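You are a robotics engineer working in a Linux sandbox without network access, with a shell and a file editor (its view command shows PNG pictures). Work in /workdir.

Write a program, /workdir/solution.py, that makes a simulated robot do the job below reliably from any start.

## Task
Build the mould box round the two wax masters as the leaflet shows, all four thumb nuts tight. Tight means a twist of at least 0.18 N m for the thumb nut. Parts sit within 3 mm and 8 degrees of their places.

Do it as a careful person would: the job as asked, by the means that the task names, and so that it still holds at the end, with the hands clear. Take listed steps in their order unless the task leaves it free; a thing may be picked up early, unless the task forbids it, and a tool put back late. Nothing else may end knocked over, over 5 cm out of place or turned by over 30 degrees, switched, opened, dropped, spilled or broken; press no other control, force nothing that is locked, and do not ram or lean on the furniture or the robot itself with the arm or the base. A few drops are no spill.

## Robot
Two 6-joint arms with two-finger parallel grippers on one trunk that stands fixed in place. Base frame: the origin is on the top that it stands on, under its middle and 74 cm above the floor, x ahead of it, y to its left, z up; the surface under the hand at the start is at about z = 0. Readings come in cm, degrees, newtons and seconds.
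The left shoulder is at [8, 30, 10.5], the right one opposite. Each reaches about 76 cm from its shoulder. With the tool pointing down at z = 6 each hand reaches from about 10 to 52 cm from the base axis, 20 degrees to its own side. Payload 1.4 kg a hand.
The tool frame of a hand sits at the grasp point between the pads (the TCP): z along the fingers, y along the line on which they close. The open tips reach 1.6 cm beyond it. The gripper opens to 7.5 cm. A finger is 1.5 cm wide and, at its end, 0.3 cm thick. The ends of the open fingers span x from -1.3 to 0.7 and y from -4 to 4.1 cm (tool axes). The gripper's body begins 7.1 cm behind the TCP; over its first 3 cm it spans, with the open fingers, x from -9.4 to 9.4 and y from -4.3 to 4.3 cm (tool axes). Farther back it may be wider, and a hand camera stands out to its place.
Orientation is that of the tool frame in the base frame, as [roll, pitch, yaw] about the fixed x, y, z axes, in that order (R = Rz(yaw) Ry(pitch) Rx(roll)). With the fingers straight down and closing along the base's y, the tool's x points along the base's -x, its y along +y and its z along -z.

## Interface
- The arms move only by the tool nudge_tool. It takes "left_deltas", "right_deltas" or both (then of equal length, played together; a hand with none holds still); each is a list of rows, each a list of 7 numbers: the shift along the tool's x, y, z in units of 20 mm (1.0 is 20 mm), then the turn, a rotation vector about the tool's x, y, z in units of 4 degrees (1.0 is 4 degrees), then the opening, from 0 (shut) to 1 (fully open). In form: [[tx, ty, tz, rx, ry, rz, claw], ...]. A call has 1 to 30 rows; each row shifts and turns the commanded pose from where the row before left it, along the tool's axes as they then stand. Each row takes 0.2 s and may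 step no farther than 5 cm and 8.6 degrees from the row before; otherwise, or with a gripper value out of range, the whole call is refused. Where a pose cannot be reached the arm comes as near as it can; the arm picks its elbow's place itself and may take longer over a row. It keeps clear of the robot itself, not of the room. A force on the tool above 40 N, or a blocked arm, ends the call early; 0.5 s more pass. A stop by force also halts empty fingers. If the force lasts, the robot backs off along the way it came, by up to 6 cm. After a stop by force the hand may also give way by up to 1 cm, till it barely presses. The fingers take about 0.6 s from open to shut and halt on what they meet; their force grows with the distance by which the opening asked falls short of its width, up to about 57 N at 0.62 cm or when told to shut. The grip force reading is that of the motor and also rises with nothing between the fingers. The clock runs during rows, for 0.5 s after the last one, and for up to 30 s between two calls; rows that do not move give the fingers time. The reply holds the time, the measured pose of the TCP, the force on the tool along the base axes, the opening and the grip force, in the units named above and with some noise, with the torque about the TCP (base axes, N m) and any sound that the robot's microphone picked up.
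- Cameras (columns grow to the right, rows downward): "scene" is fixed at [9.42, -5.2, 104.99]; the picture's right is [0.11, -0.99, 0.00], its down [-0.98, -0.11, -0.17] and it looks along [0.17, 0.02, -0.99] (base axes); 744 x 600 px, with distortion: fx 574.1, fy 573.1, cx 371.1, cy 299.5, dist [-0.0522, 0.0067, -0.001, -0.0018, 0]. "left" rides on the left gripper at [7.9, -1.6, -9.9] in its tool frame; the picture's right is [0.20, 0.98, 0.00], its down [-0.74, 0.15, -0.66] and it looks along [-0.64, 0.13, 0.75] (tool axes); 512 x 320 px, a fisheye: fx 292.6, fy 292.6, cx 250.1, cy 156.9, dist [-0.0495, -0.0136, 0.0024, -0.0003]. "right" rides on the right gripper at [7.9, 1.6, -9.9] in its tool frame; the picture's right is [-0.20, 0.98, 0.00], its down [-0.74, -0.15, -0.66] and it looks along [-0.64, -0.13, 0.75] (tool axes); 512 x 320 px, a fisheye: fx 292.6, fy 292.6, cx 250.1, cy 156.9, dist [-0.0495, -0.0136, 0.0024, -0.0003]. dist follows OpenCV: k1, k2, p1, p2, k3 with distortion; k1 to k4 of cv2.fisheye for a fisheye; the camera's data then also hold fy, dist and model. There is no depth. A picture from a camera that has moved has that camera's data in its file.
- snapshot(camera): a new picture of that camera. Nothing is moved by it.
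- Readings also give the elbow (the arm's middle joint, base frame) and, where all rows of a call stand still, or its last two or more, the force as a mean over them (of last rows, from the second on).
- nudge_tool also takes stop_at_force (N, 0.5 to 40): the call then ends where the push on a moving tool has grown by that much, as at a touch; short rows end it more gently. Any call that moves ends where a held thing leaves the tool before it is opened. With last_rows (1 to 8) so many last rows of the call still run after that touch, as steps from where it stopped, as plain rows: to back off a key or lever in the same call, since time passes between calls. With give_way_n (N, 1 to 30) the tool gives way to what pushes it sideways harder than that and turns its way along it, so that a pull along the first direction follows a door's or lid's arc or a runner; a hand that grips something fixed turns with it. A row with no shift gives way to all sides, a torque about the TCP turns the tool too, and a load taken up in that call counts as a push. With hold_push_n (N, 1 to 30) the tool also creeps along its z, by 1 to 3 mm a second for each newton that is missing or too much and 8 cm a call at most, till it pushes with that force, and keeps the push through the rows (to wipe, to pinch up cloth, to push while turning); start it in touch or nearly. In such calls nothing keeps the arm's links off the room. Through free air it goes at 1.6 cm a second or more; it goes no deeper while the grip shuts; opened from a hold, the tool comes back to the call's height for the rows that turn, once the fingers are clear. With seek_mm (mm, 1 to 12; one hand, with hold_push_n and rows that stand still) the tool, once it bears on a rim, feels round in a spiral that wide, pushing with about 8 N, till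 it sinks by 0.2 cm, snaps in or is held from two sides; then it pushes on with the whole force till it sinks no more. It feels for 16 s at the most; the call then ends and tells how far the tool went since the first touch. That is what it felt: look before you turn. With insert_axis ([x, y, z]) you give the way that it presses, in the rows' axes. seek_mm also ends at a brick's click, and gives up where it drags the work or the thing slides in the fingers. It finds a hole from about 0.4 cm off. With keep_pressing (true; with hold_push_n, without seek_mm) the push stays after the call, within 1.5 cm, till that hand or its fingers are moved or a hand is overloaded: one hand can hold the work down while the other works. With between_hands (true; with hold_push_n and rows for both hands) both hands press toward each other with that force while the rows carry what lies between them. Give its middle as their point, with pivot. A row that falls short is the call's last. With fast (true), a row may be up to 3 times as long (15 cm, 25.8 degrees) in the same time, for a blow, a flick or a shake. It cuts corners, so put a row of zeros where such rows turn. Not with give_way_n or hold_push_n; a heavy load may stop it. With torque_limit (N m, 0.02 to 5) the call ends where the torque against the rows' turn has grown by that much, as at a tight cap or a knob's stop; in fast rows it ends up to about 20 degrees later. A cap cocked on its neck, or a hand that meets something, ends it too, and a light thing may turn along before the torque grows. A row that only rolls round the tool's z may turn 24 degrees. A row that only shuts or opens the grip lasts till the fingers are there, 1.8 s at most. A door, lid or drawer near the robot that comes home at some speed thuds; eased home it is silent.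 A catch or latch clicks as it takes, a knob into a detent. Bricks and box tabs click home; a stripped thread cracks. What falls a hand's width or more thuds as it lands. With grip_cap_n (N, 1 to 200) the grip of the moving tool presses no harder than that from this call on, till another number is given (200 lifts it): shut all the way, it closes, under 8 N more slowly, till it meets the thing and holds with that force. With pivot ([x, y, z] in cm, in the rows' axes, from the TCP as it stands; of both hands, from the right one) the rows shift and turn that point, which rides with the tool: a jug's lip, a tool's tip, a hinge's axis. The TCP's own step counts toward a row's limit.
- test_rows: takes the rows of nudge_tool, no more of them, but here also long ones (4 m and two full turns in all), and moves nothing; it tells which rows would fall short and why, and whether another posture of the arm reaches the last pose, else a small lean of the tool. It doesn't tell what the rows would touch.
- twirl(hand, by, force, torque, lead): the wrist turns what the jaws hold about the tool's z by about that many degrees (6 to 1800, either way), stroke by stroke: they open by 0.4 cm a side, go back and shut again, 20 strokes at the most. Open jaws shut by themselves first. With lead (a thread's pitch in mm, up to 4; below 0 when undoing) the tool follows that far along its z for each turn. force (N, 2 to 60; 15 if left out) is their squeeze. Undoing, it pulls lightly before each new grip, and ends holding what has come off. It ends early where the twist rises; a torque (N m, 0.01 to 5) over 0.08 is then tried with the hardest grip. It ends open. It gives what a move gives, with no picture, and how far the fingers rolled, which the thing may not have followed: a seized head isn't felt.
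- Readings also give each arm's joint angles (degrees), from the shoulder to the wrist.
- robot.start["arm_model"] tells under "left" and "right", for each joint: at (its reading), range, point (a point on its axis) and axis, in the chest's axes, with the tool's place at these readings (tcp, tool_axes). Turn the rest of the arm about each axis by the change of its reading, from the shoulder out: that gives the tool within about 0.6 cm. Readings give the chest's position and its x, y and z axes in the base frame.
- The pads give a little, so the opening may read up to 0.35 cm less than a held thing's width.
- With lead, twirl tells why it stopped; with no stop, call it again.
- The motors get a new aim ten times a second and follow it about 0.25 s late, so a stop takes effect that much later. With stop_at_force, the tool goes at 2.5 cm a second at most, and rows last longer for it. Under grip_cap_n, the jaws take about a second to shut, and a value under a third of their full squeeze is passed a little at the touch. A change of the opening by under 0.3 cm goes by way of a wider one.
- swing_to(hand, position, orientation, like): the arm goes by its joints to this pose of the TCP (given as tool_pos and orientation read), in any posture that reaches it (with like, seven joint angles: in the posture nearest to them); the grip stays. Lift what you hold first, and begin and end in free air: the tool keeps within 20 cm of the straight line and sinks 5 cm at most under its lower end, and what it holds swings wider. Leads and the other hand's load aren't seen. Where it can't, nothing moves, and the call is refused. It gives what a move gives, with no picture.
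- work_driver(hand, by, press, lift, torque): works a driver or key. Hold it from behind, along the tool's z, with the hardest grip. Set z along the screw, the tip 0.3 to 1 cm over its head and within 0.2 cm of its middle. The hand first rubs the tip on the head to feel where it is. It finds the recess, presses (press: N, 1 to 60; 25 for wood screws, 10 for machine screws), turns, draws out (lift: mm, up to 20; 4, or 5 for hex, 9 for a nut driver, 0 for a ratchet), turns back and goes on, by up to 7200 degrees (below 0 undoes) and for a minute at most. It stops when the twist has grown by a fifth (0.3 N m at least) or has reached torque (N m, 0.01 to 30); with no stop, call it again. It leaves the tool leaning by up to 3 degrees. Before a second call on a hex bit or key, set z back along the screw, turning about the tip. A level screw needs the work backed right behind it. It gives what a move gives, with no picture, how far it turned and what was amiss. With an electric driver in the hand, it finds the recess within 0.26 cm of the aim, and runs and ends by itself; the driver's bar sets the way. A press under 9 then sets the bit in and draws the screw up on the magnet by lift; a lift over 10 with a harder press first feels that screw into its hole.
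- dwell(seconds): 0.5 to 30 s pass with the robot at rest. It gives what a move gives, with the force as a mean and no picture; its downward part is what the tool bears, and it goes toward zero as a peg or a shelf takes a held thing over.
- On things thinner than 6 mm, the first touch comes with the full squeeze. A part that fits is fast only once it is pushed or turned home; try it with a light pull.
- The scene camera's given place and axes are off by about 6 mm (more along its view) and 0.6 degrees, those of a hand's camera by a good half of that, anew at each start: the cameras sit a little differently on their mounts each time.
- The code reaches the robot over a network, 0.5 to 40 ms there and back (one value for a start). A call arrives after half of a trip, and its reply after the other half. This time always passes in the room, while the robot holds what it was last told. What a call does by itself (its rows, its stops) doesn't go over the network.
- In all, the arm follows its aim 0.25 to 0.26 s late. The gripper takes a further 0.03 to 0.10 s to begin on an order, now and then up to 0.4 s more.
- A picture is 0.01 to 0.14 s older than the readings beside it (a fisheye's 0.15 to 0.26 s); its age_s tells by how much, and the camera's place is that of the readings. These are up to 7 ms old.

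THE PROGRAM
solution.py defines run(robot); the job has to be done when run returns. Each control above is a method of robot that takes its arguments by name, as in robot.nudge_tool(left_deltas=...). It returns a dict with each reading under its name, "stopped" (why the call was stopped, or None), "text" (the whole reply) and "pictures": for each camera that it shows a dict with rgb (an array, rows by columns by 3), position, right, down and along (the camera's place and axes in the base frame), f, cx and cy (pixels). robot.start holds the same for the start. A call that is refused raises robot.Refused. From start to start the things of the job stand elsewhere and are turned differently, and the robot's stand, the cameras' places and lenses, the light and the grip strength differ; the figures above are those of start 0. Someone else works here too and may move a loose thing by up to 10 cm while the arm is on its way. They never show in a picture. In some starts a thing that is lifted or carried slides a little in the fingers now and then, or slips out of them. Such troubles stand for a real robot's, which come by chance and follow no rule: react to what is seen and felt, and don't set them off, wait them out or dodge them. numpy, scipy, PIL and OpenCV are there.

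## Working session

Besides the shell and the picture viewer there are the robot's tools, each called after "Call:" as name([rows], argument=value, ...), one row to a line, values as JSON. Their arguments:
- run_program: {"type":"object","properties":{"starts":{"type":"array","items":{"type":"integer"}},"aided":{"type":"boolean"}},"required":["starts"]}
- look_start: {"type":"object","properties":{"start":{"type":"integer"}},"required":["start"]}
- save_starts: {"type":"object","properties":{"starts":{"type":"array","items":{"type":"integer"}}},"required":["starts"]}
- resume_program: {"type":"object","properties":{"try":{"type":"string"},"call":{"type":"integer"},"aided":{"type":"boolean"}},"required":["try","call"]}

Start 0 reads:
clock: 0.0
left_tool_pos: [39.75, 29.66, 11.28]
left_orientation: [-179.7, -1.1, -180.0]
left_ft_force: [-0.4, 0.0, 0.3]
left_ft_torque: [-0.02, 0.01, 0.02]
left_finger_gap: 7.51
left_grasp_force: 0.1
left_joint angles: [0.4, 25.6, 0.0, 76.1, 79.4, 89.7, 0.4]
left_elbow: [19.4, 29.9, 34.29]
right_tool_pos: [39.91, -29.65, 11.92]
right_orientation: [179.8, -1.5, -179.8]
right_ft_force: [-0.2, 0.0, 0.3]
right_ft_torque: [0.0, -0.02, 0.0]
right_finger_gap: 7.51
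right_grasp_force: 0.1
right_joint angles: [0.4, 26.5, 0.0, 73.5, 81.6, 89.8, 0.3]
right_elbow: [19.81, -29.9, 34.09]
chest position: [0.0, -0.01, 10.49]
chest axes: [[1.0, 0.0, 0.0], [0.0, 1.0, 0.0], [0.0, 0.0, 1.0]]
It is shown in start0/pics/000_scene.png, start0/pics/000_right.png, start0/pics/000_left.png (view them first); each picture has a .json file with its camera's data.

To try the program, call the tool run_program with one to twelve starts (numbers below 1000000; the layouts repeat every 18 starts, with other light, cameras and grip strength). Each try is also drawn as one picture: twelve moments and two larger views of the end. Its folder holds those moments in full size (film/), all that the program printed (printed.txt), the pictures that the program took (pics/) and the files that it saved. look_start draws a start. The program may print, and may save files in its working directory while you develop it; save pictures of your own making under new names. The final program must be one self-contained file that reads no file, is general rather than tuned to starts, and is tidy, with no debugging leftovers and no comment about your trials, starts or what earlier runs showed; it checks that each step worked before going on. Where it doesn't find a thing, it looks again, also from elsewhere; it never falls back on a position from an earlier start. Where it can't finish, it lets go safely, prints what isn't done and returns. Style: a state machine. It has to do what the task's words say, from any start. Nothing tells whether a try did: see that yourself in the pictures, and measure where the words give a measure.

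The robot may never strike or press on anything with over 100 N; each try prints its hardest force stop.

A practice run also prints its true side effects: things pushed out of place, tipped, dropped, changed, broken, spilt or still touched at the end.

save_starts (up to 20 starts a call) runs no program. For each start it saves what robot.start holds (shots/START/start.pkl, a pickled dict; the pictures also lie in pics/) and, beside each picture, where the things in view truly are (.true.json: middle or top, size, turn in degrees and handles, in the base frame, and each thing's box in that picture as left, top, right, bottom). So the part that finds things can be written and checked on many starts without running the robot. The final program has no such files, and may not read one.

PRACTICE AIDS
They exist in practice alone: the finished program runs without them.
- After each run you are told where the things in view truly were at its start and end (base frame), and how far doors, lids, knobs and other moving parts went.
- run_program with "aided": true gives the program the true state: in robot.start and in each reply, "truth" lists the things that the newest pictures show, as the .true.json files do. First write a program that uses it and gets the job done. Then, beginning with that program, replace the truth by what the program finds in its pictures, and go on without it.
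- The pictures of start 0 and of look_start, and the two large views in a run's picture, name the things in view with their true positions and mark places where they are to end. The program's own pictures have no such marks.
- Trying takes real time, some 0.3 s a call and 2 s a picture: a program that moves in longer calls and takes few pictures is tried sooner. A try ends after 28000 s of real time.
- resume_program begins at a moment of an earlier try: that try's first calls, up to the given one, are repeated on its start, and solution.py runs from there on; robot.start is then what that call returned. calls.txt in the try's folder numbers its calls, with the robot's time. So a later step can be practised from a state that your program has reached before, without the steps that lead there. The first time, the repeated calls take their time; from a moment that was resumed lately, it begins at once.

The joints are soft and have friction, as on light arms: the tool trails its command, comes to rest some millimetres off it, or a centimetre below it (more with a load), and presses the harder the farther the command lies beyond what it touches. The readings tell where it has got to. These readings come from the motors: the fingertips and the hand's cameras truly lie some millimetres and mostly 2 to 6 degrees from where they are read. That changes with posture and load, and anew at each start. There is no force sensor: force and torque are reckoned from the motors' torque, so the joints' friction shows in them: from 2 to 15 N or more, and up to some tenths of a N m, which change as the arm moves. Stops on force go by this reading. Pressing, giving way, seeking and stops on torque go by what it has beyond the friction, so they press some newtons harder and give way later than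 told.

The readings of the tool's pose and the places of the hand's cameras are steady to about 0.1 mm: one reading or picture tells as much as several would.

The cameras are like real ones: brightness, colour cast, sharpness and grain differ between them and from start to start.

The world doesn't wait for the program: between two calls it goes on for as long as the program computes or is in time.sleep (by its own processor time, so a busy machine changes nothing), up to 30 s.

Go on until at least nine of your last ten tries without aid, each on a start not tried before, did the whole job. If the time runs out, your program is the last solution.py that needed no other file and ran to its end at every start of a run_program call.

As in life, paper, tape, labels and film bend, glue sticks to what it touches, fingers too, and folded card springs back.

```bash
cd /workdir; ls -laR . | head -50; cat start0/pics/*.json; nproc; free -g; python3 -V
```

```text
.:
total 16
drwxr-xr-x  4 agent agent 4096 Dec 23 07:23 .
drwxr-xr-x 22 root  root  4096 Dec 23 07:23 ..
drwxr-xr-x  2 agent agent 4096 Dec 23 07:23 pics
drwxr-xr-x  3 agent agent 4096 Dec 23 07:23 start0

./pics:
total 8
drwxr-xr-x 2 agent agent 4096 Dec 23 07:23 .
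drwxr-xr-x 4 agent agent 4096 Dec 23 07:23 ..

./start0:
total 12
drwxr-xr-x 3 agent agent 4096 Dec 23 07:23 .
drwxr-xr-x 4 agent agent 4096 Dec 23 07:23 ..
drwxr-xr-x 2 agent agent 4096 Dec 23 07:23 pics

./start0/pics:
total 936
drwxr-xr-x 2 agent agent   4096 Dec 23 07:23 .
drwxr-xr-x 3 agent agent   4096 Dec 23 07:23 ..
-rw-r--r-- 1 agent agent    272 Jan  1  1970 000_left.json
-rw-r--r-- 1 agent agent 189681 Jan  1  1970 000_left.png
-rw-r--r-- 1 agent agent    273 Jan  1  1970 000_right.json
-rw-r--r-- 1 agent agent 221590 Jan  1  1970 000_right.png
-rw-r--r-- 1 agent agent    270 Jan  1  1970 000_scene.json
-rw-r--r-- 1 agent agent 519217 Jan  1  1970 000_scene.png
{"position": [32.12, 28.12, 21.2], "right": [-0.2044, 0.9789, -0.0003], "down": [0.7503, 0.1568, 0.6423], "along": [0.6288, 0.131, -0.7664], "f": 292.6, "cx": 250.1, "cy": 156.9, "fy": 292.6, "dist": [-0.0495, -0.0136, 0.0024, -0.0003], "model": "fisheye", "age_s": 0.204}{"position": [32.21, -27.98, 22.15], "right": [0.1988, 0.98, -0.0006], "down": [0.7556, -0.1528, 0.637], "along": [0.6242, -0.1271, -0.7708], "f": 292.6, "cx": 250.1, "cy": 156.9, "fy": 292.6, "dist": [-0.0495, -0.0136, 0.0024, -0.0003], "model": "fisheye", "age_s": 0.191}{"position": [9.42, -5.2, 104.99], "right": [0.1111, -0.9938, 0.0], "down": [-0.9798, -0.1096, -0.167], "along": [0.166, 0.0186, -0.986], "f": 574.1, "cx": 371.1, "cy": 299.5, "fy": 573.1, "dist": [-0.0522, 0.0067, -0.001, -0.0018, 0], "model": "radial", "age_s": 0.066}2
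               total        used        free      shared  buff/cache   available
Mem:               3           0           3           0           0           3
Swap:              0           0           0
Python 3.13.15
```

View /workdir/start0/pics/000_scene.png

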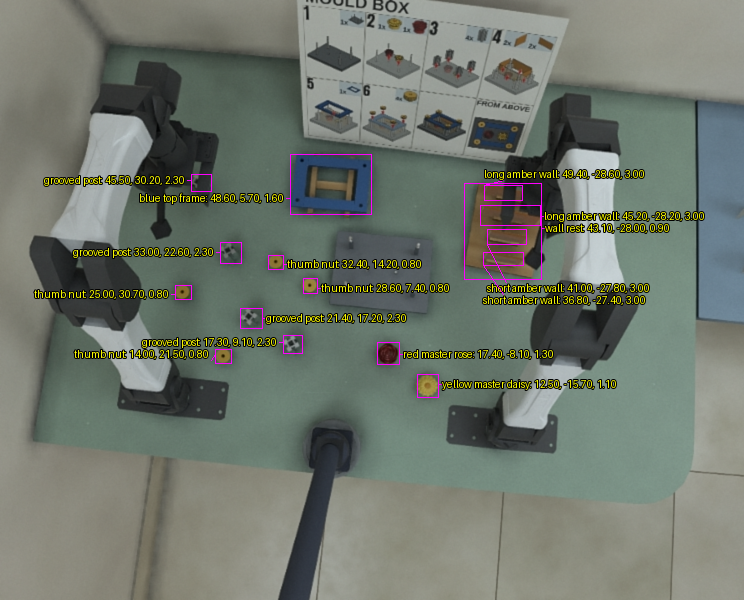

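View /workdir/start0/pics/000_right.png

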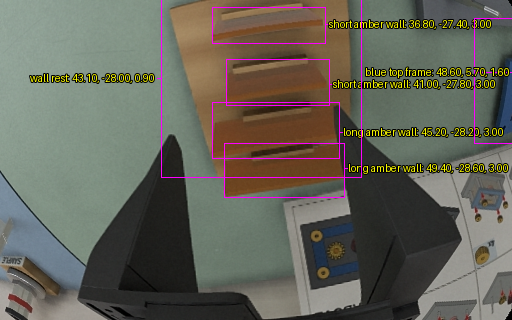

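View /workdir/start0/pics/000_left.png

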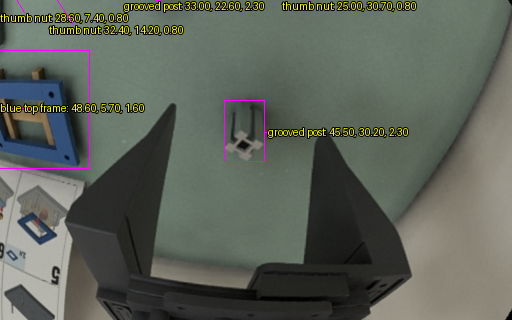

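Call:
save_starts(starts=[0,1,2,3,4,5,6,7,8,9,10,11,12,13,14,15,16,17])

```text
shots/0: start.pkl, pics/000_scene.true.json, pics/000_right.true.json, pics/000_left.true.json
shots/1: start.pkl, pics/000_scene.true.json, pics/000_right.true.json, pics/000_left.true.json
shots/2: start.pkl, pics/000_scene.true.json, pics/000_right.true.json, pics/000_left.true.json
shots/3: start.pkl, pics/000_scene.true.json, pics/000_right.true.json, pics/000_left.true.json
shots/4: start.pkl, pics/000_scene.true.json, pics/000_right.true.json, pics/000_left.true.json
shots/5: start.pkl, pics/000_scene.true.json, pics/000_right.true.json, pics/000_left.true.json
shots/6: start.pkl, pics/000_scene.true.json, pics/000_right.true.json, pics/000_left.true.json
shots/7: start.pkl, pics/000_scene.true.json, pics/000_right.true.json, pics/000_left.true.json
shots/8: start.pkl, pics/000_scene.true.json, pics/000_right.true.json, pics/000_left.true.json
shots/9: start.pkl, pics/000_scene.true.json, pics/000_right.true.json, pics/000_left.true.json
shots/10: start.pkl, pics/000_scene.true.json, pics/000_right.true.json, pics/000_left.true.json
shots/11: start.pkl, pics/000_scene.true.json, pics/000_right.true.json, pics/000_left.true.json
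shots/12: start.pkl, pics/000_scene.true.json, pics/000_right.true.json, pics/000_left.true.json
shots/13: start.pkl, pics/000_scene.true.json, pics/000_right.true.json, pics/000_left.true.json
shots/14: start.pkl, pics/000_scene.true.json, pics/000_right.true.json, pics/000_left.true.json
shots/15: start.pkl, pics/000_scene.true.json, pics/000_right.true.json, pics/000_left.true.json
shots/16: start.pkl, pics/000_scene.true.json, pics/000_right.true.json, pics/000_left.true.json
shots/17: start.pkl, pics/000_scene.true.json, pics/000_right.true.json, pics/000_left.true.json
```

Call:
look_start(start=1)

```text
clock: 0.0
left_tool_pos: [39.89, 29.64, 11.19]
left_orientation: [-179.7, -0.8, -179.9]
left_ft_force: [-0.9, -0.3, -0.3]
left_ft_torque: [0.03, -0.01, 0.02]
left_finger_gap: 7.49
left_grasp_force: 0.1
left_joint angles: [0.4, 25.6, 0.0, 76.2, 78.9, 89.7, 0.4]
left_elbow: [19.4, 29.91, 34.31]
right_tool_pos: [18.79, -63.0, 11.78]
right_orientation: [-178.9, -0.1, 179.7]
right_ft_force: [0.2, -0.2, -0.1]
right_ft_torque: [0.0, -0.01, -0.01]
right_finger_gap: 7.49
right_grasp_force: 0.0
right_joint angles: [-62.2, 21.4, 0.0, 80.7, 76.9, 90.6, -62.0]
right_elbow: [11.4, -40.31, 35.1]
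chest position: [-0.02, 0.0, 10.51]
chest axes: [[1.0, 0.0, 0.0], [0.0, 1.0, 0.0], [0.0, 0.0, 1.0]]
pictures: runs/002_start1/pics/000_scene.png, runs/002_start1/pics/000_right.png, runs/002_start1/pics/000_left.png
```

```bash
cd /workdir; ls shots/0 shots/0/pics; cat shots/0/pics/000_scene.true.json; python3 -c "
import pickle
d=pickle.load(open('shots/0/start.pkl','rb'))
for k,v in d.items():
    if k=='pictures':
        for c,p in v.items(): print(c,{a:(b.shape if hasattr(b,'shape') and b.ndim>1 else b) for a,b in p.items()})
    else: print(k,v)
"; pip list 2>/dev/null
```

```text
shots/0:
pics
start.pkl

shots/0/pics:
000_left.json
000_left.png
000_left.true.json
000_right.json
000_right.png
000_right.true.json
000_scene.json
000_scene.png
000_scene.true.json
{"time_s": 0.0, "things": [{"name": "red master rose", "centre": [17.4, -8.1, 1.3], "size": [3.7, 3.6, 2.6], "yaw": -2.0, "tilt": 0, "foot_top_z": [0.0, 2.6], "box": [377, 342, 399, 364]}, {"name": "yellow master daisy", "centre": [12.5, -15.7, 1.1], "size": [3.8, 3.7, 2.2], "yaw": 34.0, "tilt": 0, "foot_top_z": [0.0, 2.2], "box": [417, 374, 438, 397]}, {"name": "grooved post", "centre": [17.3, 9.1, 2.3], "size": [2.2, 2.2, 4.5], "yaw": -145.0, "tilt": 0, "foot_top_z": [0.0, 4.5], "box": [283, 335, 302, 353]}, {"name": "grooved post", "centre": [45.5, 30.2, 2.3], "size": [2.2, 2.2, 4.5], "yaw": -26.0, "tilt": 0, "foot_top_z": [0.0, 4.5], "box": [191, 174, 211, 191]}, {"name": "grooved post", "centre": [21.4, 17.2, 2.3], "size": [2.2, 2.2, 4.5], "yaw": 58.0, "tilt": 0, "foot_top_z": [0.0, 4.5], "box": [240, 308, 262, 328]}, {"name": "grooved post", "centre": [33.0, 22.6, 2.3], "size": [2.2, 2.2, 4.5], "yaw": 36.0, "tilt": 0, "foot_top_z": [0.0, 4.5], "box": [220, 242, 241, 263]}, {"name": "long amber wall",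 "centre": [49.4, -28.6, 3.0], "size": [10.5, 0.4, 4.4], "yaw": -95.0, "tilt": 0, "foot_top_z": [0.8, 5.2], "box": [484, 185, 522, 200]}, {"name": "long amber wall", "centre": [45.2, -28.2, 3.0], "size": [10.5, 0.4, 4.4], "yaw": -95.0, "tilt": 0, "foot_top_z": [0.8, 5.2], "box": [480, 205, 540, 225]}, {"name": "short amber wall", "centre": [41.0, -27.8, 3.0], "size": [6.5, 0.4, 4.4], "yaw": -95.0, "tilt": 0, "foot_top_z": [0.8, 5.2], "box": [487, 229, 526, 244]}, {"name": "short amber wall", "centre": [36.8, -27.4, 3.0], "size": [6.5, 0.4, 4.4], "yaw": -95.0, "tilt": 0, "foot_top_z": [0.8, 5.2], "box": [483, 252, 523, 265]}, {"name": "blue top frame", "centre": [48.6, 5.7, 1.6], "size": [14.4, 10.4, 0.8], "yaw": -89.0, "tilt": 0, "foot_top_z": [1.2, 2.0], "box": [290, 154, 371, 214]}, {"name": "thumb nut", "centre": [25.0, 30.7, 0.8], "size": [2.5, 2.5, 1.6], "yaw": 26.0, "tilt": 0, "foot_top_z": [0.0, 1.6], "box": [175, 285, 191, 299]}, {"name": "thumb nut", "centre": [14.0, 21.5, 0.8], "size": [2.5, 2.5, 1.6], "yaw": 131.0, "tilt": 0, "foot_top_z": [0.0, 1.6], "box": [215, 349, 231, 363]}, {"name": "thumb nut", "centre": [28.6, 7.4, 0.8], "size": [2.5, 2.5, 1.6], "yaw": -34.0, "tilt": 0, "foot_top_z": [0.0, 1.6], "box": [303, 278, 317, 293]}, {"name": "thumb nut", "centre": [32.4, 14.2, 0.8], "size": [2.5, 2.5, 1.6], "yaw": -156.0, "tilt": 0, "foot_top_z": [0.0, 1.6], "box": [268, 255, 283, 269]}, {"name": "wall rest", "centre": [43.1, -28.0, 0.9], "size": [13.0, 16.5, 1.8], "yaw": -95.0, "tilt": 0, "foot_top_z": [0.0, 1.8], "box": [464, 183, 541, 279]}]}stopped None
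text clock: 0.0
left_tool_pos: [39.75, 29.66, 11.28]
left_orientation: [-179.7, -1.1, -180.0]
left_ft_force: [-0.4, 0.0, 0.3]
left_ft_torque: [-0.02, 0.01, 0.02]
left_finger_gap: 7.51
left_grasp_force: 0.1
left_joint angles: [0.4, 25.6, 0.0, 76.1, 79.4, 89.7, 0.4]
left_elbow: [19.4, 29.9, 34.29]
right_tool_pos: [39.91, -29.65, 11.92]
right_orientation: [179.8, -1.5, -179.8]
right_ft_force: [-0.2, 0.0, 0.3]
right_ft_torque: [0.0, -0.02, 0.0]
right_finger_gap: 7.51
right_grasp_force: 0.1
right_joint angles: [0.4, 26.5, 0.0, 73.5, 81.6, 89.8, 0.3]
right_elbow: [19.81, -29.9, 34.09]
chest position: [0.0, -0.01, 10.49]
chest axes: [[1.0, 0.0, 0.0], [0.0, 1.0, 0.0], [0.0, 0.0, 1.0]]
clock 0.0
left_tool_pos [39.75, 29.66, 11.28]
left_orientation [-179.7, -1.1, -180.0]
left_ft_force [-0.4, 0.0, 0.3]
left_ft_torque [-0.02, 0.01, 0.02]
left_finger_gap 7.51
left_grasp_force 0.1
left_joint angles [0.4, 25.6, 0.0, 76.1, 79.4, 89.7, 0.4]
left_elbow [19.4, 29.9, 34.29]
right_tool_pos [39.91, -29.65, 11.92]
right_orientation [179.8, -1.5, -179.8]
right_ft_force [-0.2, 0.0, 0.3]
right_ft_torque [0.0, -0.02, 0.0]
right_finger_gap 7.51
right_grasp_force 0.1
right_joint angles [0.4, 26.5, 0.0, 73.5, 81.6, 89.8, 0.3]
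right_elbow [19.81, -29.9, 34.09]
chest position [0.0, -0.01, 10.49]
chest axes [[1.0, 0.0, 0.0], [0.0, 1.0, 0.0], [0.0, 0.0, 1.0]]
scene {'position': array([  9.42,  -5.2 , 104.99]), 'right': array([ 0.1111, -0.9938,  0.    ]), 'down': array([-0.9798, -0.1096, -0.167 ]), 'along': array([ 0.166 ,  0.0186, -0.986 ]), 'f': 574.1, 'cx': 371.1, 'cy': 299.5, 'fy': 573.1, 'dist': array([-0.0522,  0.0067, -0.001 , -0.0018,  0.    ]), 'model': 'radial', 'age_s': 0.066, 'rgb': (600, 744, 3)}
right {'position': array([ 32.21, -27.98,  22.15]), 'right': array([ 1.988e-01,  9.800e-01, -6.000e-04]), 'down': array([ 0.7556, -0.1528,  0.637 ]), 'along': array([ 0.6242, -0.1271, -0.7708]), 'f': 292.6, 'cx': 250.1, 'cy': 156.9, 'fy': 292.6, 'dist': array([-0.0495, -0.0136,  0.0024, -0.0003]), 'model': 'fisheye', 'age_s': 0.191, 'rgb': (320, 512, 3)}
left {'position': array([32.12, 28.12, 21.2 ]), 'right': array([-2.044e-01,  9.789e-01, -3.000e-04]), 'down': array([0.7503, 0.1568, 0.6423]), 'along': array([ 0.6288,  0.131 , -0.7664]), 'f': 292.6, 'cx': 250.1, 'cy': 156.9, 'fy': 292.6, 'dist': array([-0.0495, -0.0136,  0.0024, -0.0003]), 'model': 'fisheye', 'age_s': 0.204, 'rgb': (320, 512, 3)}
arm_model {'left': {'at': [0.39, 25.58, 0.0, 76.14, 79.38, 89.73, 0.38], 'range': [[-148.0, 173.0], [-88.0, 118.0], [0.0, 0.0], [2.0, 175.0], [-88.0, 88.0], [2.0, 178.0], [-118.0, 118.0]], 'point': [[6.0, 30.0, -4.09], [8.0, 29.98, 0.0], [8.0, 29.98, 0.0], [19.4, 29.91, 23.82], [44.61, 29.74, 24.71], [48.41, 29.71, 17.24], [44.4, 29.72, 13.79]], 'axis': [[0.0, 0.0, -1.0], [0.0067, 1.0, 0.0], [0.0, 0.0, 0.0], [0.0067, 1.0, 0.0], [0.0067, 1.0, 0.0], [0.9998, -0.0067, -0.0191], [0.0192, 0.0046, 0.9998]], 'slides': [False, False, False, False, False, False, False], 'tcp': [39.75, 29.66, 0.77], 'tool_axes':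 [[-0.9998, 0.0001, 0.0192], [0.0, 1.0, -0.0046], [-0.0192, -0.0046, -0.9998]]}, 'right': {'at': [0.44, 26.46, 0.0, 73.46, 81.58, 89.75, 0.28], 'range': [[-148.0, 173.0], [-88.0, 118.0], [0.0, 0.0], [2.0, 175.0], [-88.0, 88.0], [2.0, 178.0], [-118.0, 118.0]], 'point': [[6.0, -30.0, -4.09], [8.0, -29.98, 0.0], [8.0, -29.98, 0.0], [19.76, -29.89, 23.64], [44.93, -29.7, 25.33], [48.68, -29.67, 17.83], [44.64, -29.69, 14.4]], 'axis': [[0.0, 0.0, 1.0], [-0.0076, 1.0, 0.0], [0.0, 0.0, 0.0], [-0.0076, 1.0, 0.0], [-0.0076, 1.0, 0.0], [-0.9996, -0.0076, 0.0262], [-0.0262, 0.0041, -0.9996]], 'slides': [False, False, False, False, False, False, False], 'tcp': [39.9, -29.65, 1.42], 'tool_axes': [[-0.9997, -0.0027, 0.0262], [-0.0026, 1.0, 0.0042], [-0.0262, 0.0041, -0.9996]]}}
```

View /workdir/runs/002_start1/pics/000_scene.png

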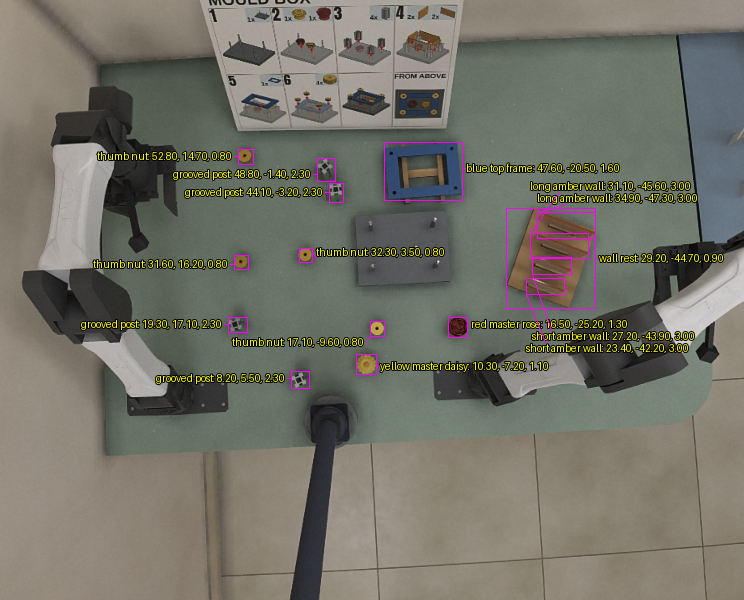

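```bash
cd /workdir; mkdir -p dev v; cat > dev/common.py <<'E'
import pickle, json, numpy as np, cv2
from PIL import Image
def load(s):
    d=pickle.load(open(f'/workdir/shots/{s}/start.pkl','rb'))
    return d
def truth(s,c='scene'):
    return json.load(open(f'/workdir/shots/{s}/pics/000_{c}.true.json'))['things']
def save(n,im): Image.fromarray(im).save('/workdir/v/'+n+'.png')
E
cd dev; python3 -c "
from common import *
d=load(0)
im=d['scene']['rgb']
save('a',cv2.resize(im[0:170,285:580],None,fx=5,fy=5,interpolation=cv2.INTER_CUBIC))
save('b',cv2.resize(im[140:410,160:560],None,fx=4,fy=4,interpolation=cv2.INTER_CUBIC))
ims=[load(s)['scene']['rgb'] for s in range(18)]
for k in range(3):
  save(f'c{k}',np.vstack([np.hstack([i[:480] for i in ims[k*6+j*2:k*6+j*2+2]]) for j in range(3)]))
"
```

```text
Traceback (most recent call last):
  File "<string>", line 4, in <module>
    im=d['scene']['rgb']
       ~^^^^^^^^^
KeyError: 'scene'
```

View /workdir/v/a.png

```text
The path /workdir/v/a.png does not exist. Please provide a valid path.
```

View /workdir/v/b.png

```text
The path /workdir/v/b.png does not exist. Please provide a valid path.
```

View /workdir/v/c0.png

```text
The path /workdir/v/c0.png does not exist. Please provide a valid path.
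```

View /workdir/v/c1.png

```text
The path /workdir/v/c1.png does not exist. Please provide a valid path.
```

View /workdir/v/c2.png

```text
The path /workdir/v/c2.png does not exist. Please provide a valid path.
```

```bash
cd /workdir/dev; python3 -c "
from common import *
d=load(0)
print(d.keys())
im=d['pictures']['scene']['rgb']
save('a',cv2.resize(im[0:170,285:580],None,fx=5,fy=5,interpolation=cv2.INTER_CUBIC))
save('b',cv2.resize(im[140:410,160:560],None,fx=4,fy=4,interpolation=cv2.INTER_CUBIC))
ims=[load(s)['pictures']['scene']['rgb'] for s in range(18)]
for k in range(3):
  save(f'c{k}',np.vstack([np.hstack([i[:480] for i in ims[k*6+j*2:k*6+j*2+2]]) for j in range(3)]))
"; python3 -c "import scipy,cv2,numpy;print(scipy.__version__,cv2.__version__,numpy.__version__)"; python3 -c "import matplotlib"; python3 -c "import torch"; python3 -c "import sklearn"; which gcc g++
```

```text
dict_keys(['stopped', 'text', 'clock', 'left_tool_pos', 'left_orientation', 'left_ft_force', 'left_ft_torque', 'left_finger_gap', 'left_grasp_force', 'left_joint angles', 'left_elbow', 'right_tool_pos', 'right_orientation', 'right_ft_force', 'right_ft_torque', 'right_finger_gap', 'right_grasp_force', 'right_joint angles', 'right_elbow', 'chest position', 'chest axes', 'pictures', 'arm_model'])
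1.16.1 4.12.0 2.3.5Traceback (most recent call last):
  File "<string>", line 1, in <module>
    import matplotlib
ModuleNotFoundError: No module named 'matplotlib'
Traceback (most recent call last):
  File "<string>", line 1, in <module>
    import torch
ModuleNotFoundError: No module named 'torch'
Traceback (most recent call last):
  File "<string>", line 1, in <module>
    import sklearn
ModuleNotFoundError: No module named 'sklearn'
which: no gcc in (/usr/local/sbin:/usr/local/bin:/usr/sbin:/usr/bin:/sbin:/bin)
which: no g++ in (/usr/local/sbin:/usr/local/bin:/usr/sbin:/usr/bin:/sbin:/bin)
```

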